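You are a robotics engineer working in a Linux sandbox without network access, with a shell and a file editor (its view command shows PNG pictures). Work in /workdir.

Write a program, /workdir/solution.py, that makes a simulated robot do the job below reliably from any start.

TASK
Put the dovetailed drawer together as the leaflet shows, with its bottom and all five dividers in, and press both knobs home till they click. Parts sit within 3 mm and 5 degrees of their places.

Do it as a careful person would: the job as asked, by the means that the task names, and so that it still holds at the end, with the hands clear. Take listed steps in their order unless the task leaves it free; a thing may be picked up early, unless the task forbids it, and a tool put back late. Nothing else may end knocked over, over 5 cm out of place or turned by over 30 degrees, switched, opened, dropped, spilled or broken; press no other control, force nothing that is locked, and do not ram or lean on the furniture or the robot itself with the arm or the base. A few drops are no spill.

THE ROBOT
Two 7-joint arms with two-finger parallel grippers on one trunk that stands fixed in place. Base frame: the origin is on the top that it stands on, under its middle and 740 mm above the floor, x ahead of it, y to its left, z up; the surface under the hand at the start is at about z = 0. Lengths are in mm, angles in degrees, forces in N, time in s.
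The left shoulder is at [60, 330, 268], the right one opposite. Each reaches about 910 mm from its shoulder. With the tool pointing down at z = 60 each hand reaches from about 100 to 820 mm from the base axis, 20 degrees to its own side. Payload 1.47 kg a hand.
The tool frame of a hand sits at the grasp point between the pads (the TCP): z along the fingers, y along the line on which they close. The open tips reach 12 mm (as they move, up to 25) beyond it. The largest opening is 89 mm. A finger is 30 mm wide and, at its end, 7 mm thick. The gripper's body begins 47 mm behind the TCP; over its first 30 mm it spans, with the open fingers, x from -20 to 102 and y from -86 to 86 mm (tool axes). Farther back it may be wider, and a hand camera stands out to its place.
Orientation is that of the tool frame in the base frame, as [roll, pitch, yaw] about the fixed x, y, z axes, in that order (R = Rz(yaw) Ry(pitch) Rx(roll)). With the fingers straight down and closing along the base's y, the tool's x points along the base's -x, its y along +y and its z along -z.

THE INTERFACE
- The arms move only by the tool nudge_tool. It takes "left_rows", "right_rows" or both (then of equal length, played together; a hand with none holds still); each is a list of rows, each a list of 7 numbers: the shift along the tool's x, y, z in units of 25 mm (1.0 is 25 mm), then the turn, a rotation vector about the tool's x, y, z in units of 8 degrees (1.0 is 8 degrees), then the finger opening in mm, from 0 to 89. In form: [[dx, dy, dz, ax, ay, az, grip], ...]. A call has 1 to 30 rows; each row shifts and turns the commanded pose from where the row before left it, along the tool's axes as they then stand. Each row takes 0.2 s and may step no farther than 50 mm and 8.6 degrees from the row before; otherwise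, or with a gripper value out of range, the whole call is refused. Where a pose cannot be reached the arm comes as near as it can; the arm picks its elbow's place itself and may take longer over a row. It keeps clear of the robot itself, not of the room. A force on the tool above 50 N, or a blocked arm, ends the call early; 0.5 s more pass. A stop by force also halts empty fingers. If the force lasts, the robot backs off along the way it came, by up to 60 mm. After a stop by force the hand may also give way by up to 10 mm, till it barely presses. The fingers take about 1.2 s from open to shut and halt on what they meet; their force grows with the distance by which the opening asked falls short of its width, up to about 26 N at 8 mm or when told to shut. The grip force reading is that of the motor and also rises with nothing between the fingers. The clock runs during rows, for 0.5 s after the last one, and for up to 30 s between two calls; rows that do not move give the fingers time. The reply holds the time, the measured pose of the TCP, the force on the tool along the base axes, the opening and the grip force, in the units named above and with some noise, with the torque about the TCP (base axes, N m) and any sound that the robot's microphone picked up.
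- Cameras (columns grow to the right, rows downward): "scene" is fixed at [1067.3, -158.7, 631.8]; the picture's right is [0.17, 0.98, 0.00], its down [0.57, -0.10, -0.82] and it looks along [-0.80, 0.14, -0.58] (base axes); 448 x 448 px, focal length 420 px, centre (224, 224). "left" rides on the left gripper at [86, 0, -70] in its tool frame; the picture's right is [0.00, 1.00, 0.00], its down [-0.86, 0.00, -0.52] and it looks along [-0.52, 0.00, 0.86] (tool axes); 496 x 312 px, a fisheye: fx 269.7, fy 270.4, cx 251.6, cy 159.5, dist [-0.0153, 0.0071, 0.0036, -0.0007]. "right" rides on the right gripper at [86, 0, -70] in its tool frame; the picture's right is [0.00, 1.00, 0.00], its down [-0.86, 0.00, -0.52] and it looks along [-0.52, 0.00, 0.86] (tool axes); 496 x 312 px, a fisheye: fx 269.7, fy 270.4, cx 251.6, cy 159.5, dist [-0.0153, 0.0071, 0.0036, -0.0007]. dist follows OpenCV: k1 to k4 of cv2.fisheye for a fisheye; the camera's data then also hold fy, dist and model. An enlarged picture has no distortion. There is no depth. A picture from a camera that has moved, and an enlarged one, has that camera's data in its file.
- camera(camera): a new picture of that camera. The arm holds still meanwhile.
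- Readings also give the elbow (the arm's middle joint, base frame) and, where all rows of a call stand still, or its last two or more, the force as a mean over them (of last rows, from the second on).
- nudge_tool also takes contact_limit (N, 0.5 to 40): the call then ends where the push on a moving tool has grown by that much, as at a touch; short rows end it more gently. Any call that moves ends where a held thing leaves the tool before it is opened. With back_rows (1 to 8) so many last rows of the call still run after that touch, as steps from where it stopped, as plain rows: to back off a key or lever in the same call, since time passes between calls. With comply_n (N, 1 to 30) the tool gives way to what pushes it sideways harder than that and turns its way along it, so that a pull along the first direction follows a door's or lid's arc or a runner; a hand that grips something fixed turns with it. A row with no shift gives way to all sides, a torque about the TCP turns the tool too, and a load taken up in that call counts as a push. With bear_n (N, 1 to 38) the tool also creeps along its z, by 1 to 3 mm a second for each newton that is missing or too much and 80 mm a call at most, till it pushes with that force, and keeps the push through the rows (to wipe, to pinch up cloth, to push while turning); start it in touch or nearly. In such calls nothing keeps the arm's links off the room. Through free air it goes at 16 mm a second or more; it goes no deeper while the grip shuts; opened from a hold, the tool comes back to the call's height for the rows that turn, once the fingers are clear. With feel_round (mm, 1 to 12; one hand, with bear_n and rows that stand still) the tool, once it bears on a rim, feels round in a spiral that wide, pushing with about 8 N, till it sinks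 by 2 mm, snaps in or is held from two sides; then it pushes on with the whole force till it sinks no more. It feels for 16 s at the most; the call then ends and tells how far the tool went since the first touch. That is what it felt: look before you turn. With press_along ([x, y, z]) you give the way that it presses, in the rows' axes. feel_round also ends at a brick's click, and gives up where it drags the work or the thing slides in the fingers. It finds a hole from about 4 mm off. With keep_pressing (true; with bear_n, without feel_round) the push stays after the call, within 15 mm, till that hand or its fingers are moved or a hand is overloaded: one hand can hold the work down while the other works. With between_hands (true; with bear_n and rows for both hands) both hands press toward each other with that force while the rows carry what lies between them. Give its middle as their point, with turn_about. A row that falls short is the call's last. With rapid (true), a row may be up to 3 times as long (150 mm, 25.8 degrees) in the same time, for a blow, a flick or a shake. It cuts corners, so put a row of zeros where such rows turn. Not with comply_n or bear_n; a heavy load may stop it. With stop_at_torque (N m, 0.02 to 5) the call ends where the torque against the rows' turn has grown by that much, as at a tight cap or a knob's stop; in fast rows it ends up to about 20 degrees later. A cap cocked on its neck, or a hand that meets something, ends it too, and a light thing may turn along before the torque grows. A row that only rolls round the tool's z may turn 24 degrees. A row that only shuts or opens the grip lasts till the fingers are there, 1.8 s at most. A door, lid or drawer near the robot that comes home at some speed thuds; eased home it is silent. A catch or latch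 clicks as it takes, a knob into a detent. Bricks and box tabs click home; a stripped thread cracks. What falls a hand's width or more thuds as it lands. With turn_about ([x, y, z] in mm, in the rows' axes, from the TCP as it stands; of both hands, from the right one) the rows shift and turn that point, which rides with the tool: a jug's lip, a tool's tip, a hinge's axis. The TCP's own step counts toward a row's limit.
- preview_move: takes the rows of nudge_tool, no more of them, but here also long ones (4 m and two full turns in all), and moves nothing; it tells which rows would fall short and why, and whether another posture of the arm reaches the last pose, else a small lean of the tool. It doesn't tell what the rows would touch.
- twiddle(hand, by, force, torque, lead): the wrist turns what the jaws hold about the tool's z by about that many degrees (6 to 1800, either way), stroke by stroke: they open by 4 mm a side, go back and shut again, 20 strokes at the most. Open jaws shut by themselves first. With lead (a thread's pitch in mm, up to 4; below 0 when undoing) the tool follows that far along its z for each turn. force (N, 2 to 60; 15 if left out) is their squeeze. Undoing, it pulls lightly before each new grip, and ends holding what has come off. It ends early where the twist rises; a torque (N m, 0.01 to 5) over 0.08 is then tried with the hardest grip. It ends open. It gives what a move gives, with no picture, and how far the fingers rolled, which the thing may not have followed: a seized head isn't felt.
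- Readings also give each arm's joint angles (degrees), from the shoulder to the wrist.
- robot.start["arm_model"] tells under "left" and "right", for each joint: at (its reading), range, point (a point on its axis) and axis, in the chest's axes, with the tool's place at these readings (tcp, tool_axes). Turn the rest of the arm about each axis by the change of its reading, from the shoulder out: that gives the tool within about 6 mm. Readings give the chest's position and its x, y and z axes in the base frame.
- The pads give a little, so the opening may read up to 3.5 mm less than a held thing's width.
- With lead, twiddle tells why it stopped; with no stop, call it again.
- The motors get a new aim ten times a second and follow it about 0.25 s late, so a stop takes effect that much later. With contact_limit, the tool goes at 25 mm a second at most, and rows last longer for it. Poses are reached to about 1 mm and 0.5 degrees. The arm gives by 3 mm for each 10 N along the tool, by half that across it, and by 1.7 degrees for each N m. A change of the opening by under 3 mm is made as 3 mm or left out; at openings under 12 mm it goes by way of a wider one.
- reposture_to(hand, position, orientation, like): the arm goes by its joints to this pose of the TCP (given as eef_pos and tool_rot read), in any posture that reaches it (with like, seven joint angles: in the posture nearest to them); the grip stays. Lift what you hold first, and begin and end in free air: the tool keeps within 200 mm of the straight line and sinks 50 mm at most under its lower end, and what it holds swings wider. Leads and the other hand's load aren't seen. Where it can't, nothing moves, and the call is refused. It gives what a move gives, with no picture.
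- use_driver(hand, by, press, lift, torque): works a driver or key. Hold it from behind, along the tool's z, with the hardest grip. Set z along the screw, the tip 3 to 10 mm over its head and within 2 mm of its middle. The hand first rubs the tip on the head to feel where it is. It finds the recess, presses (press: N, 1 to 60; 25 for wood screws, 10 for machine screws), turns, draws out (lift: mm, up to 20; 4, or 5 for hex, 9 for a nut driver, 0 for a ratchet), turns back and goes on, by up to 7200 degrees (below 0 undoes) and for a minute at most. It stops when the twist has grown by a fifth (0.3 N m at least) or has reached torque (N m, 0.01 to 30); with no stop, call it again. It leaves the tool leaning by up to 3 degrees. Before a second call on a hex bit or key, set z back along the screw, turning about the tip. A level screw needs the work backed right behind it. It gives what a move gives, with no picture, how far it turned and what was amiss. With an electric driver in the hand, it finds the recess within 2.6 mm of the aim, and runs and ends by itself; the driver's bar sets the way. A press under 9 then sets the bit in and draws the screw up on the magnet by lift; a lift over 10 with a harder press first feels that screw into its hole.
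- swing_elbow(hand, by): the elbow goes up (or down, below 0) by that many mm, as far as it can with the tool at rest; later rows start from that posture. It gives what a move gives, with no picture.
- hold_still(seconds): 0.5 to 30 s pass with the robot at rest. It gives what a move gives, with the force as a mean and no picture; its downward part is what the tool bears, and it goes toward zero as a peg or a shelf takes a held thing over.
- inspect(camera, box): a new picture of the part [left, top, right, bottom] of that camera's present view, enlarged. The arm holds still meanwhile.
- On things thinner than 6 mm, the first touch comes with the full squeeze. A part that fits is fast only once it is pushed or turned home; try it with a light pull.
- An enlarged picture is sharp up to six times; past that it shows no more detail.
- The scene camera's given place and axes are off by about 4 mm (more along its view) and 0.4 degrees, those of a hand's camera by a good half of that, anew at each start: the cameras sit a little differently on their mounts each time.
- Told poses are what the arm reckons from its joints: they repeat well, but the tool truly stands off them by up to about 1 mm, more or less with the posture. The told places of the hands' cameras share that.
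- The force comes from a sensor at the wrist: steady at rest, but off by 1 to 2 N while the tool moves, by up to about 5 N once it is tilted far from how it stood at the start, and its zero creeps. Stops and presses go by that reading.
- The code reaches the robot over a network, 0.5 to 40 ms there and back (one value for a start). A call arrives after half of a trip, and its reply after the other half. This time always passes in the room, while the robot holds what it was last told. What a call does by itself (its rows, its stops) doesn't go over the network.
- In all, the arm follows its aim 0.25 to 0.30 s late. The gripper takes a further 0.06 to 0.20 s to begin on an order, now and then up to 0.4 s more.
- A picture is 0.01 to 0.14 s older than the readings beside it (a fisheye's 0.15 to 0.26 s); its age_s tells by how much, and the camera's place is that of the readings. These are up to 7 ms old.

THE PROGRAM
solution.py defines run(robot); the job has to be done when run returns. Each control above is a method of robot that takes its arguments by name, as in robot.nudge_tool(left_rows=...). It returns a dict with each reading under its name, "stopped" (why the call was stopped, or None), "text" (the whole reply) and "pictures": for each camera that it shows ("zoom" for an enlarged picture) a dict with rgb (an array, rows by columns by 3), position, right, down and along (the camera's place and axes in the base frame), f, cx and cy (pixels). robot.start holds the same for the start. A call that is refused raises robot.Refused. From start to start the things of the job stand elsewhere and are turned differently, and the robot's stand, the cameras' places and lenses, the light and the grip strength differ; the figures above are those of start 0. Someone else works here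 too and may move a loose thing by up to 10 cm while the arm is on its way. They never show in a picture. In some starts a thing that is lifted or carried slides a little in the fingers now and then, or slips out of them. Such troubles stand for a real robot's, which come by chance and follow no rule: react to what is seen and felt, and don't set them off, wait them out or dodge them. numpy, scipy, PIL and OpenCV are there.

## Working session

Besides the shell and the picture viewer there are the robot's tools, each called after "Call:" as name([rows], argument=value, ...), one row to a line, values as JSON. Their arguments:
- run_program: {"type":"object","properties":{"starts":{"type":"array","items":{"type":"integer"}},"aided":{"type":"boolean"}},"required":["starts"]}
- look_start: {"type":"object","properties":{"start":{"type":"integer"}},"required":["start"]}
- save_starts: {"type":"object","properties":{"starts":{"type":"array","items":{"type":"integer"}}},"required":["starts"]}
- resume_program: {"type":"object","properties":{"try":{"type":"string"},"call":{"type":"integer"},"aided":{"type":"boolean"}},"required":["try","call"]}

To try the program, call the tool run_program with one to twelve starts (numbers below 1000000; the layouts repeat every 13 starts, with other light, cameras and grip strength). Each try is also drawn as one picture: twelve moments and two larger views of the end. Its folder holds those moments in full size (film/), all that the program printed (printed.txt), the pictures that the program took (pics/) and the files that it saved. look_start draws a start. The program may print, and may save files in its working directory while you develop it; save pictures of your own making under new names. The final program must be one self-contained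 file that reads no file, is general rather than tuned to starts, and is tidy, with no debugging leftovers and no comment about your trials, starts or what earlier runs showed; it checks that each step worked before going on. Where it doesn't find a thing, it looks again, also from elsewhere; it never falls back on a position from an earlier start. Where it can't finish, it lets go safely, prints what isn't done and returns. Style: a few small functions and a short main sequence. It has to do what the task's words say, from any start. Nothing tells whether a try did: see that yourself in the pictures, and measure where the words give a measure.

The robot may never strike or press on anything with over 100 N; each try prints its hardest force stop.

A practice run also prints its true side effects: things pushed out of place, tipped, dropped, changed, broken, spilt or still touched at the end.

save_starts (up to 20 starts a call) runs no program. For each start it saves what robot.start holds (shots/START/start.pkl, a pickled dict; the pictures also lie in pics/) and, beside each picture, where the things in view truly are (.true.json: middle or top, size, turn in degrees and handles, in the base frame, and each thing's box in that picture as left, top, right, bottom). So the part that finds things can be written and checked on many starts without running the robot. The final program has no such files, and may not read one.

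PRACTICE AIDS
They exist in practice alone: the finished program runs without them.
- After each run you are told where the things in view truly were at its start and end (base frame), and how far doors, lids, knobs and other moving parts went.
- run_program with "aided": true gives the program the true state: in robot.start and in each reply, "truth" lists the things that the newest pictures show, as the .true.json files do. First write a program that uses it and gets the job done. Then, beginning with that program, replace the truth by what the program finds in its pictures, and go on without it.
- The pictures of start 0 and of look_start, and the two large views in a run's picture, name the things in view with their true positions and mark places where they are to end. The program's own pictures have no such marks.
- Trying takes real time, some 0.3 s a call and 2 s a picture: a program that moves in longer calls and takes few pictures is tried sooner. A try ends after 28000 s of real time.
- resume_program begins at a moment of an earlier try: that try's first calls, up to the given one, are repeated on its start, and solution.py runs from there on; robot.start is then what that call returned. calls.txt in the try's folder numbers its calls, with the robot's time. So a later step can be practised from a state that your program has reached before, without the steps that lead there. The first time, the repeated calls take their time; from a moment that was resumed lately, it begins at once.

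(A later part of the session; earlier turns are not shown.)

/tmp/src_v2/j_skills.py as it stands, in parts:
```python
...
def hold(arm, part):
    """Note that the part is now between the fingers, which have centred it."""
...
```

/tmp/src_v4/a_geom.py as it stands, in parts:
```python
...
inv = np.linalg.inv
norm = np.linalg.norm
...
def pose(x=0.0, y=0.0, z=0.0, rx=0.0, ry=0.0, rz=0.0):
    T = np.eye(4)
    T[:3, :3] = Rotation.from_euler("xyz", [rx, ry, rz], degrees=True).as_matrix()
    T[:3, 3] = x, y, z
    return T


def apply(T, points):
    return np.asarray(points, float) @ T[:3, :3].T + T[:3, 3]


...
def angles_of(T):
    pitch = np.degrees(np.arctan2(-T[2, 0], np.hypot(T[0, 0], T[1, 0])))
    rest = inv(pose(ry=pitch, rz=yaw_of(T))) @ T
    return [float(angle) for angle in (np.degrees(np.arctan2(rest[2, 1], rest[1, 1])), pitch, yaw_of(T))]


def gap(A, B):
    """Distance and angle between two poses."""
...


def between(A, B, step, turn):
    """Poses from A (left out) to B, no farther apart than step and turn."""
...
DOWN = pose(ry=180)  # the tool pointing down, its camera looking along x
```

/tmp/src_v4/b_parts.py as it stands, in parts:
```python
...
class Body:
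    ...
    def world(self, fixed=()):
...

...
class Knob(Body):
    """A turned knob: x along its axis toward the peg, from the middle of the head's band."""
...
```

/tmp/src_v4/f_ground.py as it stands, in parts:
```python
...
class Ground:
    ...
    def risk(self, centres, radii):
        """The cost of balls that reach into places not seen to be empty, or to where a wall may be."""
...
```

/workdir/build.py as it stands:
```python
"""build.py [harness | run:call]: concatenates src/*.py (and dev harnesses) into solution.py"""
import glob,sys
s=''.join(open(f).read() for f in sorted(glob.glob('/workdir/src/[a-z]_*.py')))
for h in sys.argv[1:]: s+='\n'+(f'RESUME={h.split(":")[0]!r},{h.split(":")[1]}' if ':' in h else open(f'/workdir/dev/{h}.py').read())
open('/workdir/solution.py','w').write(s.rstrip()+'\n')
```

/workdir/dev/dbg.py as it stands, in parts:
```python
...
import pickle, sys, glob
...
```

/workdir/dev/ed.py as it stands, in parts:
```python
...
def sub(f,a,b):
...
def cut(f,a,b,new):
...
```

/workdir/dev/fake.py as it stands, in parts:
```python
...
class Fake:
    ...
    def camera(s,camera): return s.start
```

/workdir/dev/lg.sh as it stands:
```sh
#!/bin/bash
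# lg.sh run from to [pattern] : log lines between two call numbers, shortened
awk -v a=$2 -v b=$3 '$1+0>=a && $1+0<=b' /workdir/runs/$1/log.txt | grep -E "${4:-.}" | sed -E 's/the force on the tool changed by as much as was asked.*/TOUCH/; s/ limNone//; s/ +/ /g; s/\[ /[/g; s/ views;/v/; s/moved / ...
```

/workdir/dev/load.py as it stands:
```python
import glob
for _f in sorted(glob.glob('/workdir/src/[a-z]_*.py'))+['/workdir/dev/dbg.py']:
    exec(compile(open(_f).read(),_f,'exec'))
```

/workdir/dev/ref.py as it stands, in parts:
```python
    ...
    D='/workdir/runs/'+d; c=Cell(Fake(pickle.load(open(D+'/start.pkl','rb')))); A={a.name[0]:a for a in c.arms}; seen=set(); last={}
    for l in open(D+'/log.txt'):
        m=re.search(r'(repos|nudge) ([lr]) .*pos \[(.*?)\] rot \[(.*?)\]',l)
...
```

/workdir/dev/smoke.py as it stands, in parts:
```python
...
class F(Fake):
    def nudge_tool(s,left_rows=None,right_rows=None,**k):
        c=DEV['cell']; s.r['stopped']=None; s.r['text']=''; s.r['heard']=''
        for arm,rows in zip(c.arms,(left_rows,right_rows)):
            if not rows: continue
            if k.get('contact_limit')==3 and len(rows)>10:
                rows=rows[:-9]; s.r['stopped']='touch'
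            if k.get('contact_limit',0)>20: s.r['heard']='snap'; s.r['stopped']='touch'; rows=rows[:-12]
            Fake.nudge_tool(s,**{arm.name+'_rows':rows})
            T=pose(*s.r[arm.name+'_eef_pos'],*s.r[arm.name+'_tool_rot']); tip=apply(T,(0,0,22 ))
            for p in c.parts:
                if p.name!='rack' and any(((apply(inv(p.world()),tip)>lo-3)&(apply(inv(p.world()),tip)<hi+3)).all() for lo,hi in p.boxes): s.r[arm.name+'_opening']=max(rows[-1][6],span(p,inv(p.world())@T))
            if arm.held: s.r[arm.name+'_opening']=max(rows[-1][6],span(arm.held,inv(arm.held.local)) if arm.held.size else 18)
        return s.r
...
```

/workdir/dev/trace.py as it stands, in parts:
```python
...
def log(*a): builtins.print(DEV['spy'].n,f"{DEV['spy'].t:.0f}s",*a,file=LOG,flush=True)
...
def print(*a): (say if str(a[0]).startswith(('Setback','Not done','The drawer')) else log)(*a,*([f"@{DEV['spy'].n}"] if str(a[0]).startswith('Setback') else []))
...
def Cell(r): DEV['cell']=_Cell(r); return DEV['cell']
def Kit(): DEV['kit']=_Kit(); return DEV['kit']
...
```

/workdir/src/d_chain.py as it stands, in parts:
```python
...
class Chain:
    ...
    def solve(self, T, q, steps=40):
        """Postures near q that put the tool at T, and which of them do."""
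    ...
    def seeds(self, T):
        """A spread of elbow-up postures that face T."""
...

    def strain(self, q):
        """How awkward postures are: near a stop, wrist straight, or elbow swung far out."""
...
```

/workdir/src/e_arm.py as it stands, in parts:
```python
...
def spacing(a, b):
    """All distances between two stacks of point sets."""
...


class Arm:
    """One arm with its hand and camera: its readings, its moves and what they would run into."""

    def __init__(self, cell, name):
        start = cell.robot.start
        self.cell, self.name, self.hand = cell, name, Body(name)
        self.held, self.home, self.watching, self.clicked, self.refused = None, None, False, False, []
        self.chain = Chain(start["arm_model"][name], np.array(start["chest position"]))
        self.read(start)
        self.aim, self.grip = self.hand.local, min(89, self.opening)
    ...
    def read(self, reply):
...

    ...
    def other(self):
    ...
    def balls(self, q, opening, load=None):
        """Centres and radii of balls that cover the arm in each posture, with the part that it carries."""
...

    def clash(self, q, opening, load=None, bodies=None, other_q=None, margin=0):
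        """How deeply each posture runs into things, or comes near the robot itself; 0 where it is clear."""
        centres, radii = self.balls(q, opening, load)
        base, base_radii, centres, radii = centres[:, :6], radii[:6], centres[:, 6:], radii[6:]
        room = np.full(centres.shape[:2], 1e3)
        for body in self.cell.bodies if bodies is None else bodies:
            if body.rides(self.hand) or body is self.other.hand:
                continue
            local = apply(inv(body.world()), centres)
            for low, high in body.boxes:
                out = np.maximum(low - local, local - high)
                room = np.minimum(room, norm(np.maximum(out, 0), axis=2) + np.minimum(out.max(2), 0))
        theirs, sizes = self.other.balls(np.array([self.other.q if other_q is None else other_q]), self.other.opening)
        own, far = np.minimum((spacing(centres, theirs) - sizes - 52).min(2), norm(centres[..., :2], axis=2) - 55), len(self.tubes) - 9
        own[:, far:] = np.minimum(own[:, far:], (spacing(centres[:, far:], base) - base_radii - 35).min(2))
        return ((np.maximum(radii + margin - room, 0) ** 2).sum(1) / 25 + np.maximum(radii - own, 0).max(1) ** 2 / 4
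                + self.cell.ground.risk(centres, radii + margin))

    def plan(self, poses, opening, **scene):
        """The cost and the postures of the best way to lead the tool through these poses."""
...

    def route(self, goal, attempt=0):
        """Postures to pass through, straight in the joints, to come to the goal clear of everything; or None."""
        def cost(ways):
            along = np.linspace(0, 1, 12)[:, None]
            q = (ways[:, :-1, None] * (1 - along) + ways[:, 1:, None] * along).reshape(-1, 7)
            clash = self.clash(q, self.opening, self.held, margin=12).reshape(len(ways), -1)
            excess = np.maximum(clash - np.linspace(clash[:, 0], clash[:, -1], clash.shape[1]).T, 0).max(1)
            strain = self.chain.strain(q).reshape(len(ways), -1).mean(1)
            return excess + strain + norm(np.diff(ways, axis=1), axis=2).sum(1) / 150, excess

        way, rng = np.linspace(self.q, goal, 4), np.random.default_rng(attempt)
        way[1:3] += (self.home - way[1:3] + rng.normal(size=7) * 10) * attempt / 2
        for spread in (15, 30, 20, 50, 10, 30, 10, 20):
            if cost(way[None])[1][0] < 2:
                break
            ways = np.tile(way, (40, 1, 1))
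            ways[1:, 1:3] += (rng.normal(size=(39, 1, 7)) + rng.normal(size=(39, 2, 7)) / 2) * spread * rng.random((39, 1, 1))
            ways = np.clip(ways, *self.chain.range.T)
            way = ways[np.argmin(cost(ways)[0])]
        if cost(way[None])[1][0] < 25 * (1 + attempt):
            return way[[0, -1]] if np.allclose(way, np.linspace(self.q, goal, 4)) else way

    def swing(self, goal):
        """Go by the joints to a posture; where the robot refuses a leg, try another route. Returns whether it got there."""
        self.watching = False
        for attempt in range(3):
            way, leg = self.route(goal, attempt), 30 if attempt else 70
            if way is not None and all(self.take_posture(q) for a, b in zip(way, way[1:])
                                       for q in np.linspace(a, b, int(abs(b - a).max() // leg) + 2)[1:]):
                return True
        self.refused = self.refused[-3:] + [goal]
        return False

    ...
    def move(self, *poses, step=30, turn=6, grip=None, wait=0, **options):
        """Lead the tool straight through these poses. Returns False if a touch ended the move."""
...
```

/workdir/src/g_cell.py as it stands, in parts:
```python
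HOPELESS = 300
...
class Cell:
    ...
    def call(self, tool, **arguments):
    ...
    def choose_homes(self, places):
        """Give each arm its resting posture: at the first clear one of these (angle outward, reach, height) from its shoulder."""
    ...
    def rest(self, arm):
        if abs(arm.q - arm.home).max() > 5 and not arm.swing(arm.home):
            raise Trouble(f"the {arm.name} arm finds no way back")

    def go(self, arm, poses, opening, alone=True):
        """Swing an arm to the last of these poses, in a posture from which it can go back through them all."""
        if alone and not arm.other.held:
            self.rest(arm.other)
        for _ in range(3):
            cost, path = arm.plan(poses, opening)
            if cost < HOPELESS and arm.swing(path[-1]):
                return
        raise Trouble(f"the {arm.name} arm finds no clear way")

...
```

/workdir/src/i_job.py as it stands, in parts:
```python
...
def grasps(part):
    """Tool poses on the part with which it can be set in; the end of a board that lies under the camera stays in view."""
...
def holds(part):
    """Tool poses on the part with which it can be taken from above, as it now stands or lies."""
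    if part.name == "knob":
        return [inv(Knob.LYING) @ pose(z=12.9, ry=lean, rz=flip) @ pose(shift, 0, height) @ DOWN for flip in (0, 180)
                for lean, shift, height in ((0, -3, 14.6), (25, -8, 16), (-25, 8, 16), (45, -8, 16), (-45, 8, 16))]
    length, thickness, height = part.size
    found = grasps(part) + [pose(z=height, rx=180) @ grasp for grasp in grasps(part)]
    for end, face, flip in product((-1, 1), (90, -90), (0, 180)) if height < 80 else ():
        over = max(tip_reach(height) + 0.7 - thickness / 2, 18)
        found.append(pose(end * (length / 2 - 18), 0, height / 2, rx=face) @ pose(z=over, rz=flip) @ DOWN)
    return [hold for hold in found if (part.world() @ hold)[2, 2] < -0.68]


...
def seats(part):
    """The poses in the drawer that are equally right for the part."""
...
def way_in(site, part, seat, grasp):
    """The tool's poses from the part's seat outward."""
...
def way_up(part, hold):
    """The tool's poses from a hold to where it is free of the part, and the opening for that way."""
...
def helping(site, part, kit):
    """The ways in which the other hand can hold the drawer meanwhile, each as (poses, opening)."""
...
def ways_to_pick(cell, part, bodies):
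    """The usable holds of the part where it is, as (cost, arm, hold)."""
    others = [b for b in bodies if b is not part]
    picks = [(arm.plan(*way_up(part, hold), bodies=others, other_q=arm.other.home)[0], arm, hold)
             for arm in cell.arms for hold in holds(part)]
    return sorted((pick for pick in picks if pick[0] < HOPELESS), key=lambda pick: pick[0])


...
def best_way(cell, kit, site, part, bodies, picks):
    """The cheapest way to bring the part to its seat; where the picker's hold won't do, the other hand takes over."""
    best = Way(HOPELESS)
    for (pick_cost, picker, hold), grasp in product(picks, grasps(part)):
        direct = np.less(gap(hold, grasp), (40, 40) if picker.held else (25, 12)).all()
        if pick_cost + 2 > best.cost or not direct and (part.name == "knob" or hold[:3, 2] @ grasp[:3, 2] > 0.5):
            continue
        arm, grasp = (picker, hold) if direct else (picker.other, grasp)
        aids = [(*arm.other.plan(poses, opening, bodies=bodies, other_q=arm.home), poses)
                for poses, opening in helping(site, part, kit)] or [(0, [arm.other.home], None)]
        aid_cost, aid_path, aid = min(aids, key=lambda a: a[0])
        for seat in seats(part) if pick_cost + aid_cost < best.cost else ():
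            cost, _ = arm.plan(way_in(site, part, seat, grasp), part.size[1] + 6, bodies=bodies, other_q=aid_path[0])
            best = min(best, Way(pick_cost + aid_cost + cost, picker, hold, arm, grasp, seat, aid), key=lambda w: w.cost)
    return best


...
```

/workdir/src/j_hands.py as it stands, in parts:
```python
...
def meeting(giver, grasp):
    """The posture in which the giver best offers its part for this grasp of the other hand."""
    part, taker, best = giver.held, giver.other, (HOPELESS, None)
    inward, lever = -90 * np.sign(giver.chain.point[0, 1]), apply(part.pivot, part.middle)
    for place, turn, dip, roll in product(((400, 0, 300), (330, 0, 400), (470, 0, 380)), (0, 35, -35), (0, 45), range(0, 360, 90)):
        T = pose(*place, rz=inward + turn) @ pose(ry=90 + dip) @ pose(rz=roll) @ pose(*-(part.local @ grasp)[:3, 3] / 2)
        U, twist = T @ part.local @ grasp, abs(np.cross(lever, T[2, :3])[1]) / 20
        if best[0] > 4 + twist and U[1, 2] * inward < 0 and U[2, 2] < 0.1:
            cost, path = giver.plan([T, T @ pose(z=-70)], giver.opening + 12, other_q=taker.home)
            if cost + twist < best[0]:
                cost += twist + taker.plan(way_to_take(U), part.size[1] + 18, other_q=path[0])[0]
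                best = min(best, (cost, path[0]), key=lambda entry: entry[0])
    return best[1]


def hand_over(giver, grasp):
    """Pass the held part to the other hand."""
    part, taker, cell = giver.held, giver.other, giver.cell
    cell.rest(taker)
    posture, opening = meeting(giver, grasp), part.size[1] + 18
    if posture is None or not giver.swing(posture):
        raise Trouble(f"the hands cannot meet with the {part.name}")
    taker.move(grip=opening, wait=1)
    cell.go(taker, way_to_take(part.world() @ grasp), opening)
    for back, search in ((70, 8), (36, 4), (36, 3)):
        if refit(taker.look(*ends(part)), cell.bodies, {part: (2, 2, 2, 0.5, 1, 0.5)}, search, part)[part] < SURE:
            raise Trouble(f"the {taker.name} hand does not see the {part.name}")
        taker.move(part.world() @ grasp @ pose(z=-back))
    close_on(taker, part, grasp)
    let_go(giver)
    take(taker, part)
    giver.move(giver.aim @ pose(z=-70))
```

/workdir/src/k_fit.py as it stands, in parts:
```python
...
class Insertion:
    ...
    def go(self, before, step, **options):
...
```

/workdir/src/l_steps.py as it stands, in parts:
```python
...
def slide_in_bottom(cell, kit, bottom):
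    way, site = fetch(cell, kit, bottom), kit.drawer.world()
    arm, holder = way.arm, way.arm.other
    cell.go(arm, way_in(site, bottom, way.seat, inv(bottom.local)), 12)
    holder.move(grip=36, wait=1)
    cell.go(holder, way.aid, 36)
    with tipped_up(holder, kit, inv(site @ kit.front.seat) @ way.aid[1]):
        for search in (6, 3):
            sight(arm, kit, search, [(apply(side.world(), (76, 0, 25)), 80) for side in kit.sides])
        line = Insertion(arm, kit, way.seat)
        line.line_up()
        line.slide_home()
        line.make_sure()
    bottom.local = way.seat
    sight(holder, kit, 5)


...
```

```bash
cd /workdir; cat > dev/why.py <<'EOF'
"""why.py start: loads the last state of a smoke run; helpers to break down plan costs"""
import os,sys,glob,pickle; os.environ['OPENBLAS_NUM_THREADS']='1'
exec(open('/workdir/dev/load.py').read()); exec(open('/workdir/dev/fake.py').read())
np.set_printoptions(precision=0,suppress=True,linewidth=200)
def load(D,n=None,start=None):
    c=Cell(Fake(pickle.load(open((start or D)+'/start.pkl','rb')))); k=Kit(); c.parts=k.parts
    num=lambda f:int(f.split('_')[-1][:-4])
    f=f'{D}/state_{n}.pkl' if n else max(glob.glob(D+'/state_*.pkl'),key=os.path.getmtime); S=pickle.load(open(f,'rb'))
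    B=k.parts+[k.drawer]+[x for a in c.arms for x in(a.hand,a.camera,a.witness)]
    for b,(T,p,pv,bx) in zip(B,S['bodies']): b.local,b.parent,b.pivot=T,None if p is None else B[p],pv
    for a,s in zip(c.arms,S['arms']): a.aim,a.grip,a.mount,a.home,a.camera.table_tones=s; a.q=a.chain.solve(a.aim,a.home[None])[0][0]
    g=max([g for g in glob.glob(D+'/ground_*.pkl') if num(g)<=num(f)] or [D+'/ground.pkl'],key=os.path.getmtime)
    c.ground.__dict__.update({k:v.astype(float) if v.dtype==np.float32 else v for k,v in pickle.load(open(g,'rb')).items()})
    return c,k
def parts_of(a,q,opening,bodies,other_q):
    C,R=a.balls(q,opening); O,S=a.other.balls(np.array([other_q]),a.other.opening); far=len(a.tubes)-3
    oth=(spacing(C[:,6:],O)-S-R[6:,None]).min(); pole=(np.hypot(C[:,6:,0],C[:,6:,1])-22-R[6:]).min(); own=(spacing(C[:,far:],C[:,:6])-R[:6]-R[far:,None]).min()
    return f'oth {oth:.0f} pole {pole:.0f} own {own:.0f} ground {a.cell.ground.risk(C[:,6:],R[6:]).max():.0f} strain {a.chain.strain(q).max():.0f} clash {a.clash(q,opening,bodies=bodies,other_q=other_q).max():.0f} nobodies {a.clash(q,opening,bodies=[],other_q=other_q).max():.0f} q {q[0]}'
def picks(c,p):
    others=[b for b in c.bodies if b is not p]
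    for a in c.arms:
        for i,h in enumerate(holds(p)):
            w,o=way_up(p,h); cost,path=a.plan(w,o,bodies=others,other_q=a.other.home)
            if cost<1e4: print(p.name,p.world()[:3,3],a.name,i,f'{cost:.0f}',parts_of(a,path,o,others,a.other.home))
EOF
cat > /tmp/w1.py <<'EOF'
exec(open('/workdir/dev/why.py').read())
c,k=load('/tmp/smoke29'); picks(c,k.dividers[-1])
c,k=load('/tmp/smoke31'); picks(c,k.knobs[0])
c,k=load('/tmp/smoke33'); picks(c,k.knobs[1])
EOF
python3 /tmp/w1.py | cut -c1-190
```

```text
short divider [189. 277.  12.] right 0 381 oth 13 pole 5 own 451 ground 0 strain 0 clash 381 nobodies 381 q [77. 40.  1. 88. -1. 51. 21.]
short divider [189. 277.  12.] right 1 381 oth 13 pole 14 own 424 ground 0 strain 0 clash 381 nobodies 381 q [  74.   40.    5.   88.   -4.   52. -157.]
knob [ 159. -300.   13.] left 0 3092 oth -59 pole 24 own 463 ground 19 strain 0 clash 3092 nobodies 3092 q [85. 47. -5. 82.  4. 51. -2.]
knob [ 159. -300.   13.] left 1 1440 oth -24 pole 53 own 368 ground 7 strain 1 clash 1440 nobodies 1440 q [ 71.  37.   8. 110. -24.   8.  20.]
knob [ 159. -300.   13.] left 3 857 oth -7 pole 45 own 255 ground 1 strain 2 clash 856 nobodies 856 q [  44.   45.   35.  107. -136.   15.  113.]
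knob [ 159. -300.   13.] left 5 2862 oth -55 pole 102 own 450 ground 16 strain 1 clash 2862 nobodies 2862 q [  51.   56.   43.   82.  -42.   59. -157.]
knob [ 159. -300.   13.] left 7 1442 oth -24 pole 76 own 378 ground 7 strain 1 clash 1442 nobodies 1442 q [  55.   41.   24.  107.  -52.   15. -141.]
knob [ 159. -300.   13.] left 9 858 oth -7 pole 45 own 255 ground 1 strain 2 clash 857 nobodies 856 q [  44.   45.   35.  107. -136.   15.  -66.]
knob [ 159. -300.   13.] right 0 1090 oth 474 pole 238 own -30 ground 22 strain 3 clash 1087 nobodies 1087 q [ 60. -18. -30. 174. 157. -23. -47.]
knob [ 159. -300.   13.] right 3 434 oth 255 pole 20 own -6 ground 1 strain 3 clash 431 nobodies 431 q [ 19. -18.  57. 176.  -8.  55. 156.]
knob [ 159. -300.   13.] right 4 867 oth 326 pole 92 own -23 ground 16 strain 3 clash 864 nobodies 864 q [-110.  -55.   86.  174.   66.   98.  -18.]
knob [ 159. -300.   13.] right 8 867 oth 335 pole 94 own -23 ground 16 strain 3 clash 864 nobodies 864 q [-110.  -52.   85.  174.   65.   95.  163.]
knob [ 159. -300.   13.] right 9 434 oth 255 pole 39 own -6 ground 1 strain 2 clash 432 nobodies 431 q [ 74. -11.  -7. 175. -28.  59.  -9.]
knob [  38. -209.   13.] left 0 3666 oth -69 pole 40 own 365 ground 0 strain 1 clash 3665 nobodies 3665 q [  44.   46.   55.  110.  -49.   51. -146.]
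knob [  38. -209.   13.] left 1 4855 oth -85 pole 0 own 405 ground 152 strain 2 clash 4853 nobodies 4853 q [  65.   56.   41.   77.  -29.   84. -161.]
knob [  38. -209.   13.] left 2 458 oth 20 pole -9 own 283 ground 0 strain 1 clash 456 nobodies 444 q [  41.   37.   47.  125.  -86.   21. -113.]
knob [  38. -209.   13.] left 4 1431 oth 44 pole -34 own 157 ground 105 strain 2 clash 1430 nobodies 1227 q [  26.   48.   61.  131. -142.   33.  -72.]
knob [  38. -209.   13.] left 5 3389 oth -64 pole 3 own 401 ground 15 strain 0 clash 3389 nobodies 3389 q [ 62.  35.  32. 110. -27.  42.  21.]
knob [  38. -209.   13.] left 6 979 oth -11 pole -9 own 283 ground 0 strain 1 clash 979 nobodies 979 q [ 30.  47.  60. 125. -93.  31.  67.]
knob [  38. -209.   13.] left 7 4877 oth -85 pole 3 own 443 ground 168 strain 0 clash 4876 nobodies 4876 q [ 60.  60.  49.  77. -36.  87.  23.]
knob [  38. -209.   13.] left 8 1345 oth 32 pole -34 own 157 ground 113 strain 0 clash 1345 nobodies 1203 q [ 97.  33.  -4. 143.   3. -41.   3.]
knob [  38. -209.   13.] right 2 455 oth 250 pole -9 own 36 ground 0 strain 2 clash 455 nobodies 442 q [126. -27. -38. 176. -18.  53.  19.]
knob [  38. -209.   13.] right 4 2275 oth 151 pole -53 own 44 ground 105 strain 1 clash 2274 nobodies 1934 q [ 11.  18.  79. 158. -15.  65.  18.]
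knob [  38. -209.   13.] right 5 1643 oth 320 pole 60 own -46 ground 15 strain 3 clash 1641 nobodies 1641 q [139. -13. -30. 170. 163. -22.  36.]
knob [  38. -209.   13.] right 6 521 oth 250 pole -9 own -11 ground 0 strain 2 clash 519 nobodies 519 q [ 156.  -64.  -82.  171.  -58.   81. -130.]
knob [  38. -209.   13.] right 8 2184 oth 151 pole -53 own 32 ground 81 strain 3 clash 2181 nobodies 1916 q [  17.   11.   75.  159.   -8.   64. -168.]
knob [  38. -209.   13.] right 9 4077 oth 458 pole 168 own -88 ground 352 strain 10 clash 4073 nobodies 4073 q [ -60.   42.  -59.  178. -148.  -22.  112.]
```

```bash
cd /workdir; cat > dev/selftest.py <<'EOF'
import pickle
np.set_printoptions(precision=0, suppress=True, linewidth=200)
def clear(a):
    C,R=a.balls(a.q[None],a.opening); O,S=a.other.balls(a.other.q[None],a.other.opening); far=len(a.tubes)-3
    o=(spacing(C[:,6:],O)-S-R[6:,None])[0]; p=(np.hypot(C[:,6:,0],C[:,6:,1])-22-R[6:])[0]; w=(spacing(C[:,far:],C[:,:6])-R[:6]-R[far:,None])[0]
    u=lambda m,k:(np.array(np.unravel_index(np.argmin(m),m.shape))+k)
    return f"oth {o.min():.0f}{u(o,(6,0))} pole {p.min():.0f}{u(p,6)} own {w.min():.0f}{u(w,(far,0))} q4 {a.q[3]:.0f}"
def run(robot):
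    cell=Cell(robot); L,R=cell.arms; out=[]
    cell.ground.risk=lambda c,r:0
    cell.choose_homes([(70,290,400)])
    for a in cell.arms: a.move(grip=37,wait=1); cell.rest(a)
    tests=[]
    for yaw in (0,90,180): tests.append((R,pose(400,-330,150,rz=yaw)@DOWN,(-330,0,0)))
    for yaw in (0,90): tests.append((R,pose(400,-330,150,ry=35)@pose(rz=yaw)@DOWN,(-330,0,0)))
    for yaw in (0,90,180): tests.append((R,pose(300,-100,200,rz=yaw)@DOWN,(-280,90,0)))
    for yaw in (0,90,180): tests.append((L,pose(330,-100,150,rz=yaw)@DOWN,(-230,-200,0)))
    for yaw in (0,90): tests.append((L,pose(330,-200,150,ry=35)@pose(rz=yaw)@DOWN,(-280,-130,0)))
    for a,T,d in tests:
        try:
            cell.go(a,[T],37)
        except Trouble as t: print('nogo',t); continue
        G=pose(*d)@T; path=[T]+between(T,G,12,5)
        rows=[[*((inv(A)@B)[:3,3]/25).tolist(),0,0,0,37] for A,B in zip(path,path[1:])][:30]
        pv=robot.preview_move(**{a.name+'_rows':rows})['text']
        r=cell.call('nudge_tool',**{a.name+'_rows':rows}); a.aim=a.hand.local
        extra=[l for l in r['text'].split('\n') if not l.startswith(('time','left_','right_','chest'))]
        print(a.name[0],a.hand.local[:3,3],np.array(angles_of(a.hand.local)),clear(a),'|',(r['stopped'] or '')[:60],str(extra)[:130])
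        out.append((a.name,a.q,a.other.q,pv,r['text']))
        a.move(T)
    pickle.dump(out,open('self.pkl','wb')); print(out[0][3])
EOF
python3 build.py selftest
```

```text
(no output)
```

Call:
run_program(starts=[31], aided=true)

```text
start 31: the program ran to its end; ended at 162 s after 81 calls; force stops 0; side effects: none; picture: runs/028_start31/film.png
truly, at the start (base frame, mm): oak drawer front middle [204.0, -128.0, 31.0], turned -80.0 degrees; left drawer side middle [350.0, -330.0, 31.0], turned -79.0 degrees; right drawer side middle [376.0, -221.0, 31.0], turned -111.0 degrees; drawer back middle [406.0, -378.0, 25.0], turned 2.0 degrees; plywood drawer bottom middle [385.0, 187.0, 84.0], turned -60.0 degrees; long divider middle [325.0, 152.0, 32.0], turned -60.0 degrees; long divider middle [356.0, 170.0, 32.0], turned -60.0 degrees; short divider middle [232.0, 97.0, 32.0], turned -60.0 degrees; short divider middle [263.0, 115.0, 32.0], turned -60.0 degrees; short divider middle [294.0, 134.0, 32.0], turned -60.0 degrees; walnut knob middle [462.0, -427.0, 10.0], turned -131.0 degrees; walnut knob middle [157.0, -290.0, 10.0], turned 137.0 degrees; dovetailed drawer leaflet middle [585.0, -60.0, 133.0], turned -91.0 degrees; knob block middle [235.0, -320.0, 8.0], turned -90.0 degrees; divider rack middle [310.0, 143.0, 13.0], turned -60.0 degrees; cup hinge middle [365.0, 347.0, 38.0], turned -78.0 degrees
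truly, at the end (base frame, mm): oak drawer front middle [204.0, -128.0, 31.0], turned -80.0 degrees; left drawer side middle [350.0, -330.0, 31.0], turned -79.0 degrees; right drawer side middle [376.0, -221.0, 31.0], turned -111.0 degrees; drawer back middle [406.0, -378.0, 25.0], turned 2.0 degrees; plywood drawer bottom middle [385.0, 187.0, 84.0], turned -60.0 degrees; long divider middle [325.0, 152.0, 32.0], turned -60.0 degrees; long divider middle [356.0, 170.0, 32.0], turned -60.0 degrees; short divider middle [232.0, 97.0, 32.0], turned -60.0 degrees; short divider middle [263.0, 115.0, 32.0], turned -60.0 degrees; short divider middle [294.0, 134.0, 32.0], turned -60.0 degrees; walnut knob middle [462.0, -427.0, 10.0], turned -131.0 degrees; walnut knob middle [157.0, -290.0, 10.0], turned 137.0 degrees; knob block middle [235.0, -320.0, 8.0], turned -90.0 degrees; dovetailed drawer leaflet middle [585.0, -60.0, 133.0], turned -91.0 degrees; divider rack middle [310.0, 143.0, 13.0], turned -60.0 degrees
row 19: the arm would meet the robot's body; short by 12.0 mm
r [ 199. -330.  150.] [ 180.  -35. -180.] oth 284[17  9] pole 33[17] own -8[25  4] q4 157 |  ["right hand out of reach, approached as far as the arm can: row 18 (row 18: the arm would meet the robot's body; short by 12.0 mm
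r [ 170. -330.  150.] [145.  -0. -90.] oth 395[17  9] pole 168[17] own 17[47  1] q4 163 |  ["right hand out of reach, approached as far as the arm can: row 20 (row 20: the arm would meet the robot's body; short by 7.0 mm 
r [ 73. -28. 200.] [-180.    0. -180.] oth 224[55  3] pole -16[25] own 159[39  4] q4 150 |  ["right hand out of reach, approached as far as the arm can: row 21 (row 21: the arm would meet the robot's body; short by 9.0 mm 
r [ 46. -19. 199.] [-180.   -0.  -90.] oth 202[27  6] pole -28[59] own 113[25  4] q4 149 |  ["right hand out of reach, approached as far as the arm can: row 23 (row 23: the arm would meet the robot's body; short by 4.0 mm 
r [ 28. -12. 200.] [-180.   -0.   -0.] oth 211[39  3] pole -41[23] own 163[55  4] q4 148 |  ["right hand out of reach, approached as far as the arm can: row 25 (row 25: the arm would meet the robot's body; short by 9.0 mm 
l [ 219. -196.  150.] [180.   0. 180.] oth 24[25  4] pole 91[13] own 419[55  2] q4 105 |  ['left hand out of reach, approached as far as the arm can: row 13 (row 13: the arm would meet the other arm; short by 4.0 mm and 
l [ 187. -225.  150.] [180.   0. -90.] oth 7[59  4] pole 63[13] own 415[27  5] q4 99 |  ['left hand out of reach, approached as far as the arm can: row 17 (row 17: the arm would meet the other arm; short by 9.0 mm and 
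l [ 194. -219.  150.] [180.   0.   0.] oth -0[27  4] pole 63[13] own 430[39  5] q4 101 |  ['left hand out of reach, approached as far as the arm can: row 16 (row 16: the arm would meet the other arm; short by 6.0 mm and 
l [ 180. -270.  150.] [-180.  -35. -180.] oth -9[25  4] pole 127[10] own 469[55  5] q4 72 |  ['left hand out of reach, approached as far as the arm can: row 15 (row 15: the arm would meet the other arm; short by 12.0 mm and
l [ 157. -280.  150.] [145.  -0. -90.] oth 3[55  4] pole 109[12] own 461[27  5] q4 72 |  ["left hand out of reach, approached as far as the arm can: row 17 (row 17: the arm would meet the robot's body; short by 10.0 mm 
right hand would fall short: row 15, 16, 17, 18, 19, 20, 21, 22, 23, 24, 25, 26, 27, 28 (row 15: the arm would meet the robot's body; short by 12.0 mm and 0.0 degrees; no clear posture reaches the last pose from here)
```

```bash
cd /workdir; python3 build.py; python3 dev/ref.py 027_start39 027_start41 027_start42 | sed -E 's/ +/ /g; s/\[ /[/g; s/\.//g; s/^(.. [0-9]+ .) \[[^]]*\]/\1/' | head -40; head -5 runs/028_start31/printed.txt | cut -c1-150
```

```text
39 240 l tcp [223 -240 195] other [350 -329 400] | oth [279 14 14] pole [226 70 70] own [308 308 427]
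39 254 l tcp [467 101 396] other [350 -329 400] | oth [8 8 312] pole [110 110 233] own [466 366 366]
39 254 l tcp [385 -182 322] other [350 -329 400] | oth [8 8 68] pole [110 110 174] own [466 460 460]
39 254 l tcp [491 -92 460] other [350 -329 400] | oth [8 6 180] pole [110 110 213] own [466 466 471]
39 254 l tcp [364 -66 454] other [350 -329 400] | oth [8 -0 124] pole [110 110 154] own [466 406 406]
39 263 l tcp [225 -240 195] other [350 -329 400] | oth [179 14 14] pole [209 105 105] own [393 393 440]
39 434 l tcp [224 -240 195] other [350 -330 400] | oth [298 14 14] pole [238 40 40] own [281 281 415]
39 604 l tcp [224 -240 195] other [349 -330 400] | oth [298 14 14] pole [239 141 141] own [280 280 446]
39 777 l tcp [225 -240 196] other [350 -330 400] | oth [58 15 15] pole [57 28 33] own [400 400 442]
39 1078 r tcp [97 165 198] other [349 330 400] | oth [96 7 7] pole [97 12 12] own [339 339 374]
39 1078 r tcp [155 188 210] other [349 330 400] | oth [96 36 36] pole [97 58 58] own [339 339 389]
39 1202 r tcp [135 181 198] other [350 330 400] | oth [312 26 26] pole [179 34 34] own [348 348 390]
39 1326 r tcp [96 165 198] other [350 330 400] | oth [158 7 7] pole [137 19 19] own [365 344 344]
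39 1327 r tcp [147 190 209] other [350 330 400] | oth [84 33 33] pole [104 63 63] own [386 381 381]
39 1460 r tcp [135 181 198] other [350 330 400] | oth [314 26 26] pole [181 47 47] own [347 347 376]
41 775 l tcp [150 -98 102] other [302 -32 125] | oth [43 -83 65] pole [91 -62 35] own [464 317 317]
41 786 l tcp [161 -46 169] other [302 -32 125] | oth [-39 -50 17] pole [-39 -60 -40] own [200 200 253]
41 786 l tcp [16 -62 230] other [302 -32 125] | oth [-39 -90 -80] pole [-39 -56 -23] own [200 200 281]
41 786 l tcp [-141 -56 346] other [302 -32 125] | oth [-39 -54 25] pole [-39 -60 75] own [200 200 320]
42 142 r tcp [55 -145 95] other [350 330 400] | oth [312 305 323] pole [186 105 105] own [261 43 43]
42 223 l tcp [-65 -124 327] other [375 -58 143] | oth [343 51 51] pole [101 16 76] own [348 332 332]
42 223 l tcp [-117 7 575] other [375 -58 143] | oth [343 301 301] pole [101 39 39] own [348 348 348]
42 226 l tcp [148 -120 141] other [375 -58 143] | oth [83 -71 -57] pole [113 34 34] own [312 312 312]
42 231 l tcp [-109 -12 374] other [374 -58 243] | oth [129 122 182] pole [118 24 24] own [352 287 287]
42 824 l tcp [-93 58 722] other [271 -71 125] | oth [292 292 360] pole [62 44 59] own [333 333 428]
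42 987 l tcp [-59 403 438] other [350 -330 400] | oth [195 195 218] pole [114 114 144] own [98 18 18]
42 988 l tcp [-159 229 243] other [350 -330 400] | oth [185 185 219] pole [43 17 33] own [61 48 48]
42 989 l tcp [-26 252 393] other [350 -330 400] | oth [182 182 235] pole [17 17 75] own [30 26 32]
42 989 l tcp [-49 242 311] other [350 -330 400] | oth [182 182 183] pole [17 16 68] own [30 29 29]
42 1001 l tcp [-155 12 628] other [272 -70 125] | oth [291 289 340] pole [62 10 106] own [333 333 396]
42 1005 l tcp [178 132 805] other [272 -70 225] | oth [397 219 219] pole [171 12 12] own [488 413 413]
42 1189 r tcp [116 -248 254] other [273 -68 126] | oth [16 -39 -39] pole [147 78 78] own [52 12 12]
42 1191 r tcp [86 -231 590] other [273 -68 126] | oth [78 78 128] pole [102 46 46] own [136 136 198]
r [ 236. -330.  150.] [ 180.    0. -180.] oth 551[55  2] pole 295[20] own 7[25  2] q4 174 |  ["right hand out of reach, approached as far as the arm c
r [ 199. -330.  150.] [180.  -0. -90.] oth 427[17  9] pole 235[18] own 5[55  2] q4 179 |  ["right hand out of reach, approached as far as the arm can:
r [ 188. -330.  150.] [180.  -0.   0.] oth 457[17  9] pole 242[20] own -13[27  3] q4 180 |  ["right hand out of reach, approached as far as the arm ca
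r [ 199. -330.  150.] [ 180.  -35. -180.] oth 284[17  9] pole 33[17] own -8[25  4] q4 157 |  ["right hand out of reach, approached as far as the arm c
r [ 170. -330.  150.] [145.  -0. -90.] oth 395[17  9] pole 168[17] own 17[47  1] q4 163 |  ["right hand out of reach, approached as far as the arm can
```

```bash
cd /workdir; cat > /tmp/e5d.py <<'EOF'
exec(open('/workdir/dev/ed.py').read())
E,G,I,J='src/e_arm.py','src/g_cell.py','src/i_job.py','src/j_hands.py'
sub(E,'''class Arm:
''','''AWAY = pose(120, 0, 40)  # a step out of the narrow places between the shoulders


class Arm:
''')
sub(E,'''other_q=None, margin=0):
        """How deeply each posture runs into things, or comes near the robot itself; 0 where it is clear."""''','''other_q=None, margin=0, swung=True):
        """How deeply each posture runs into things; 0 where it is clear. A swing keeps farther from the robot itself."""''')
cut(E,"        own, far = np.minimum(","    def route(",'''        own, far = np.minimum((spacing(centres, theirs) - sizes - 17).min(2), norm(centres[..., :2], axis=2) - 20), len(self.tubes) - 9
        own[:, far:] = np.minimum(own[:, far:], (spacing(centres[:, far:], base) - base_radii - 8).min(2))
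        return ((np.maximum(radii + margin - room, 0) ** 2).sum(1) / 25 + np.maximum(radii + 35 * swung - own, 0).max(1) ** 2 / 4
                + self.cell.ground.risk(centres, radii + margin))

    def plan(self, poses, opening, **scene):
        """The cost and the postures of the best way to lead the tool through these poses, to one that it can swing to."""
        q, ok = self.chain.solve(poses[0], np.vstack([self.chain.seeds(poses[0]), self.q]))
        q, path, worst, best = q[ok], [], 0, (1e4, None)
        legs = [[poses[0]] + [T for A, B in zip(poses, poses[1:]) for T in between(A, B, 50, 15)]]
        for leg in legs + [between(poses[-1], AWAY @ poses[-1], 50, 15)] * (len(poses) > 1) if ok.any() else ():
            for T in leg:
                q, ok = self.chain.solve(T, q, 6)
                worst = np.maximum(worst, 1e4 * ~ok + self.chain.strain(q) + self.clash(q, opening, swung=False, **scene))
                path.append(q)
            cost = np.maximum(worst, self.clash(q, opening, **scene)) + sum(60 * (abs(q - bad).max(1) < 25) for bad in self.refused)
            k = np.argmin(cost + abs(q - self.q).max(1) / 400)
            if best[1] is None or cost[k] < best[0] - 5:
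                best = cost[k], np.array(path)[:, k]
            if best[0] < worst.min() + 5:
                break
        return best

''')
sub(E,'''        self.watching = False
        for attempt in range(3):
''','''        self.watching, away = False, self.chain.solve(AWAY @ self.aim, self.q[None], 10)[0][0]
        if np.subtract(*self.clash(np.array([self.q, away]), self.opening, bodies=[])) > 15:
            self.move(AWAY @ self.aim)
        for attempt in range(3):
''')
sub(G,'''            if cost < HOPELESS and arm.swing(path[-1]):
                return
''','''            if cost < HOPELESS and arm.swing(path[-1]) and (gap(arm.aim, poses[-1])[0] < 10 or arm.move(poses[-1])):
                return
''')
sub(J,"giver.plan([T, T @ pose(z=-70)]","giver.plan([T, T @ pose(z=-100)]")
sub(J,"giver.move(giver.aim @ pose(z=-70))","giver.move(giver.aim @ pose(z=-100))")
sub('dev/smoke.py',"tip=apply(T,(0,0,22 ))","tip=apply(T,(0,0,20))")
sub('dev/smoke.py',">lo-3)&(apply(inv(p.world()),tip)<hi+3))",">lo-5)&(apply(inv(p.world()),tip)<hi+5))")
EOF
python3 /tmp/e5d.py; python3 build.py trace;  (for s in 27 29 31 33 35 38; do python3 dev/smoke.py $s; done > /tmp/sa.txt 2>&1 &  for s in 28 30 32 34 36; do python3 dev/smoke.py $s; done > /tmp/sb.txt 2>&1; wait); cat /tmp/sa.txt /tmp/sb.txt | grep -v "^calls\|^ENDED" | sed -E 's/homes \[[^]]*\] \[[^]]*\] //; s/[a-z]+ (div|divi|side|sid):/:/g; s/ +/ /g'
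```

```text
front:0ll :0ll :0rr bottom:39lr back:1rr :0rr :0rr :0rr :0rr :0rr knob:1ll knob:45ll knob:1ll knob:1ll The drawer is together, and both knobs are home.
27 site [ 303.4 1.8 0. 0. -0. -165. ] 98s
front:0ll :0ll :2ll bottom:40lr back:3rr :0rr :0rr :0rr :0rr :4rr knob:300 knob:1ll knob:1ll knob:232ll knob:2ll knob:3ll The drawer is together, and both knobs are home.
29 site [ 263.4 -18.2 0. 0. -0. -165. ] 96s
front:1rr :0rr :1rr bottom:39rl back:0rr :0rr :0rr :0rr :0rr :0rr knob:300 knob:1rr knob:2rr knob:17rr The drawer is together, and both knobs are home.
31 site [ 340. -144. 0. 0. -0. 0.] 78s
front:0ll :1ll :0ll bottom:39lr back:0rr :0rr :0rr :0rr :0rr :0rr knob:0ll knob:300 knob:1ll knob:1ll The drawer is together, and both knobs are home.
33 site [320. 24. 0. 0. -0. 180.] 75s
front:0rr :1rr :0ll bottom:39rl back:0rr :0ll :0ll :0rr :0rr :0rr knob:6rr knob:0rr The drawer is together, and both knobs are home.
35 site [ 336.6 -141.8 0. 0. -0. 15. ] 90s
front:3rr :2rr :1rr bottom:40rl back:0rr :0rr :0rr :0rr :0rr :0rr knob:6rr knob:1rr The drawer is together, and both knobs are home.
38 site [303.4 -81.8 0. 0. -0. -15. ] 52s
front:0ll :0ll :1ll bottom:41lr back:1rr :0rr :0rr :0rr :0rr :0rr knob:5ll knob:3ll The drawer is together, and both knobs are home.
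28 site [260. 24. 0. 0. -0. 180.] 75s
front:1rr :2rr :1ll bottom:40rl back:0rr :0ll :0ll :0ll :0ll :0rr knob:4rr knob:9rr The drawer is together, and both knobs are home.
30 site [283.4 -61.8 0. 0. -0. -15. ] 95s
front:0ll :0ll :2rr bottom:39lr back:0rr :0rr :0rr :0rr :0rr Setback: the left arm finds no way back. @685
32 site [ 263.4 -38.2 0. 0. -0. -165. ] 69s
front:1ll :26ll :1ll bottom:41lr back:0ll :6ll :6ll :3ll :2ll :1ll knob:300 knob:0ll knob:0ll knob:300 knob:1ll knob:1ll The drawer is together, and both knobs are home.
34 site [376.6 221.8 0. 0. -0. 165. ] 62s
front:0ll :0ll :1rr bottom:39lr back:0rr :0rr :0rr :0rr :0rr :0rr knob:14ll knob:0ll The drawer is together, and both knobs are home.
36 site [380. 24. 0. 0. -0. 180.] 99s
```

```bash
cd /workdir; python3 build.py; cat > /tmp/w1.py <<'EOF'
exec(open('/workdir/dev/why.py').read())
for s in (27,29,31,33,34):
    D=f'/tmp/smoke{s}'; 
    fs=sorted(glob.glob(D+'/state_*.pkl'),key=os.path.getmtime)
    c,k=load(D,int(fs[-2].split('_')[-1][:-4]))
    for kn in k.knobs:
        P=ways_to_pick(c,kn,c.bodies); H=holds(kn)
        print(s,kn.world()[:3,3],[(round(x[0]),x[1].name[0],[np.allclose(h,x[2]) for h in H].index(True)) for x in P[:4]])
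D='/tmp/smoke27'; n=[int(l.split()[0]) for l in open(D+'/log.txt') if '>> slide_in' in l][0]; c,k=load(D,n)
site=k.drawer.world(); a=c.arms[1]
for g in grasps(k.bottom):
  for seat in seats(k.bottom):
    w=way_in(site,k.bottom,seat,g); cost,path=a.plan(w,11,bodies=[b for b in c.bodies if b is not k.bottom],other_q=a.other.home)
    if cost<1e4: print(round(cost),parts_of(a,path,11,[b for b in c.bodies if b is not k.bottom],a.other.home))
for poses,o in helping(site,k.bottom,k):
    cost,path=a.other.plan(poses,o,bodies=[b for b in c.bodies if b is not k.bottom],other_q=a.home); print('aid',round(cost),[b.name for b in c.bodies if cost<1e4 and a.other.clash(path,o,bodies=[b],other_q=a.home).max()>3])
EOF
python3 /tmp/w1.py | cut -c1-190; tail -12 /tmp/smoke32/log.txt | cut -c1-120; grep -B8 "no way back" /tmp/smoke32/log.txt | cut -c1-100
```

```text
27 [ 292. -190.   13.] [(0, 'l', 0), (0, 'l', 5), (0, 'l', 1), (0, 'r', 7)]
27 [  99. -157.   13.] [(0, 'l', 1), (0, 'l', 7), (0, 'l', 3), (1, 'l', 9)]
29 [ 468. -399.   13.] [(0, 'r', 0), (0, 'r', 5), (0, 'r', 2), (0, 'r', 6)]
29 [  93. -157.   13.] [(0, 'r', 2), (1, 'r', 6), (1, 'l', 6), (1, 'l', 2)]
31 [ 159. -300.   13.] [(56, 'r', 3), (56, 'r', 9), (140, 'l', 3), (141, 'l', 9)]
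31 [ 472. -425.   13.] [(14, 'r', 3), (15, 'r', 9), (16, 'r', 5), (17, 'r', 8)]
33 [ 272. -162.   13.] [(0, 'l', 0), (0, 'l', 5), (0, 'r', 6), (0, 'l', 6)]
33 [  38. -209.   13.] [(25, 'r', 2), (27, 'l', 2), (88, 'r', 6), (197, 'l', 6)]
34 [181. 280.  13.] [(1, 'l', 4), (2, 'l', 8), (11, 'l', 2), (31, 'l', 6)]
34 [116. 425.  13.] [(1, 'l', 9), (2, 'l', 3), (22, 'l', 7), (89, 'l', 5)]
0 oth 421 pole 185 own 202 ground 0 strain 0 clash 0 nobodies 0 q [ 13.  -2.   3. 149.  66.  57. -50.]
0 oth 409 pole 183 own 127 ground 0 strain 0 clash 0 nobodies 0 q [ 12.  -9.   4. 157.  67.  57. 129.]
0 oth 409 pole 183 own 127 ground 0 strain 0 clash 0 nobodies 0 q [ 12.  -9.   4. 157.  67.  57. 129.]
0 oth 421 pole 185 own 202 ground 0 strain 0 clash 0 nobodies 0 q [ 13.  -2.   3. 149.  66.  57. -50.]
aid 40 ['front', 'short divider']
aid 39 ['front', 'short divider']
685 0s Traceback (most recent call last):
  File "/workdir/solution.py", line 1842, in run
    try: (resumed if 'RESUME' in globals() else _run)(DEV['spy'])
         ~~~~~~~~~~~~~~~~~~~~~~~~~~~~~~~~~~~~~~~~~~~~^^^^^^^^^^^^
  File "/workdir/solution.py", line 1755, in run
    prepare(cell, kit, setbacks)
    ~~~~~~~^^^^^^^^^^^^^^^^^^^^^
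  File "/workdir/solution.py", line 1822, in prepare
    if len(s)>DEV.get('max',3): raise SystemError('too many setbacks')
                                ^^^^^^^^^^^^^^^^^^^^^^^^^^^^^^^^^^^^^^
SystemError: too many setbacks

683 0s        long divider 1.00 
683 0s        short divider 1.00 
683 0s PROUD short divider [0. 0.] 0.0
684 0s    nudge r n3 limNone pos [277.9 -94.9 181. ] rot [180.   -0.  104.8] F [0. 0. 0.] M [0.0, 0.
684 0s << drop_in short divider 
684 0s >> drop_in short divider
684 0s >> pick right short divider
685 0s    nudge r n1 limNone pos [277.9 -94.9 181. ] rot [180.   -0.  104.8] F [0. 0. 0.] M [0.0, 0.
685 0s Setback: the left arm finds no way back. @685
```

```bash
cd /workdir; cat > /tmp/e5e.py <<'EOF'
exec(open('/workdir/dev/ed.py').read())
E,G,I,J,L='src/e_arm.py','src/g_cell.py','src/i_job.py','src/j_hands.py','src/l_steps.py'
sub(G,'''        if abs(arm.q - arm.home).max() > 5 and not arm.swing(arm.home):
''','''        """Swing an arm to its resting posture, after the other one if that is in the way."""
        home = lambda a: abs(a.q - a.home).max() < 5 or a.swing(a.home)
        if not (home(arm) or home(arm.other) and home(arm)):
''')
sub(G,"def go(self, arm, poses, opening, alone=True):","def go(self, arm, poses, opening, alone=True, without=None):")
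sub(G,"cost, path = arm.plan(poses, opening)","cost, path = arm.plan(poses, opening, bodies=[b for b in self.bodies if b is not without])")
sub(L,"cell.go(holder, way.aid, 36)","cell.go(holder, way.aid, 36, without=kit.front)")
sub(I,"aids = [(*arm.other.plan(poses, opening, bodies=bodies, other_q=arm.home), poses)","aids = [(*arm.other.plan(poses, opening, bodies=[b for b in bodies if b is not kit.front], other_q=arm.home), poses)")
sub(I,'''        return [inv(Knob.LYING) @ pose(z=12.9, ry=lean, rz=flip) @ pose(shift, 0, height) @ DOWN for flip in (0, 180)
                for lean, shift, height in ((0, -3, 14.6), (25, -8, 16), (-25, 8, 16), (45, -8, 16), (-45, 8, 16))]
''','''        ways = [(0, 0, -3, 14.6)] + [(lean, skew, -8 * np.sign(lean), 16) for lean in (25, -25, 45, -45) for skew in (0, 25, -25)
                                     if abs(lean) == 45 or not skew]
        return [inv(Knob.LYING) @ pose(z=12.9, ry=lean, rz=flip + skew) @ pose(shift, 0, height) @ DOWN
                for flip in (0, 180) for lean, skew, shift, height in ways]
''')
sub(I,"other_q=arm.other.home)[0], arm, hold)","other_q=arm.other.home)[0] + 20 * abs(hold[0, 1]), arm, hold)")
EOF
python3 /tmp/e5e.py; python3 build.py; sed -i '/^D=.\/tmp\/smoke27/,$d' /tmp/w1.py; python3 /tmp/w1.py | cut -c1-190
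```

```text
27 [ 292. -190.   13.] [(0, 'l', 0), (0, 'l', 9), (0, 'l', 1), (0, 'r', 11)]
27 [  99. -157.   13.] [(0, 'l', 1), (0, 'l', 11), (0, 'l', 3), (1, 'l', 15)]
29 [ 468. -399.   13.] [(0, 'r', 0), (0, 'r', 9), (0, 'r', 2), (0, 'r', 10)]
29 [  93. -157.   13.] [(0, 'r', 2), (1, 'r', 10), (1, 'l', 10), (1, 'l', 2)]
31 [ 159. -300.   13.] [(10, 'r', 5), (11, 'r', 17), (13, 'l', 5), (15, 'l', 17)]
31 [ 472. -425.   13.] [(14, 'r', 3), (15, 'r', 5), (15, 'r', 15), (16, 'r', 9)]
33 [ 272. -162.   13.] [(0, 'l', 0), (0, 'l', 9), (0, 'r', 10), (0, 'l', 10)]
33 [  38. -209.   13.] [(10, 'l', 14), (10, 'r', 8), (11, 'l', 8), (12, 'r', 14)]
34 [181. 280.  13.] [(1, 'l', 6), (2, 'l', 12), (9, 'l', 8), (9, 'l', 14)]
34 [116. 425.  13.] [(1, 'l', 15), (2, 'l', 3), (9, 'l', 16), (9, 'l', 4)]
```

```bash
cd /workdir; grep -n ">> drop_in long" runs/027_start42/log.txt | head -2; n=$(grep ">> drop_in long" runs/027_start42/log.txt | head -1 | cut -d' ' -f1); W=170 dev/lg.sh 027_start42 $n $((n+75)) "nudge.*(lim5|n[12][0-9])|LEFT|FEEL" | head -14;  W=170 dev/lg.sh 027_start42 $n $((n+60)) "nudge l|nudge r" | grep -B1 lim5 | tail -2
```

```text
546:571 771s >> drop_in long divider
839:729 945s >> drop_in long divider
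586 786s nudge r n10 lim5 pos [320.6 216.2 59.1] rot [179.6 0. 57.4] F [0.3 0.3 0. ] M [-0.04, 0.05, 0.0] o 24.1 
620 820s nudge r n30 lim5 pos [255.1 -56.9 89.2] rot [179.6 0.4 -164.3] F [0. -0.3 0.8] M [-0.05, 0.06, -0.02] o 4.8 @ 23 (right hand): TOUCH
620 820s LEFT long divider 30.2 [0. -0.3 0.8]
628 822s LEFT long divider 22.3 [1.2 0.8 22.3 1.2 0. 22.2 1.8 0.2 22.4 1.7 -0.5 22.3]
629 830s nudge r n16 pos [255.2 -57.4 88.4] rot [179.7 0.5 -164.2] F [-0.9 0.8 3. ] M [0.08, -0.24, 0.04] o 5.3 
629 830s FEEL 22.3 21.7 [-0.9 0.8 3. ]
630 835s nudge r n23 pos [255.2 -57.4 88.2] rot [179.8 0.4 -164.3] F [1.3 -1. 0.9] M [0.0, -0.16, -0.02] o 5.3 
630 835s FEEL 22.3 21.4 [1.3 -1. 0.9]
631 840s nudge r n24 pos [255.5 -57.2 87.8] rot [179.8 0.4 -164.3] F [0.5 -1.3 3.6] M [-0.03, -0.17, 0.04] o 5.3 
631 840s FEEL 22.3 21.0 [0.5 -1.3 3.6]
633 847s FEEL 22.3 20.5 [-0.2 -2.7 1.8]
619 815s nudge r n1 pos [254.6 -57. 112.9] rot [179.6 0.1 -164.1] F [0.4 0.2 -0.2] M [-0.03, 0.06, 0.0] o 4.8 
620 820s nudge r n30 lim5 pos [255.1 -56.9 89.2] rot [179.6 0.4 -164.3] F [0. -0.3 0.8] M [-0.05, 0.06, -0.02] o 4.8 @ 23 (right hand): TOUCH
```

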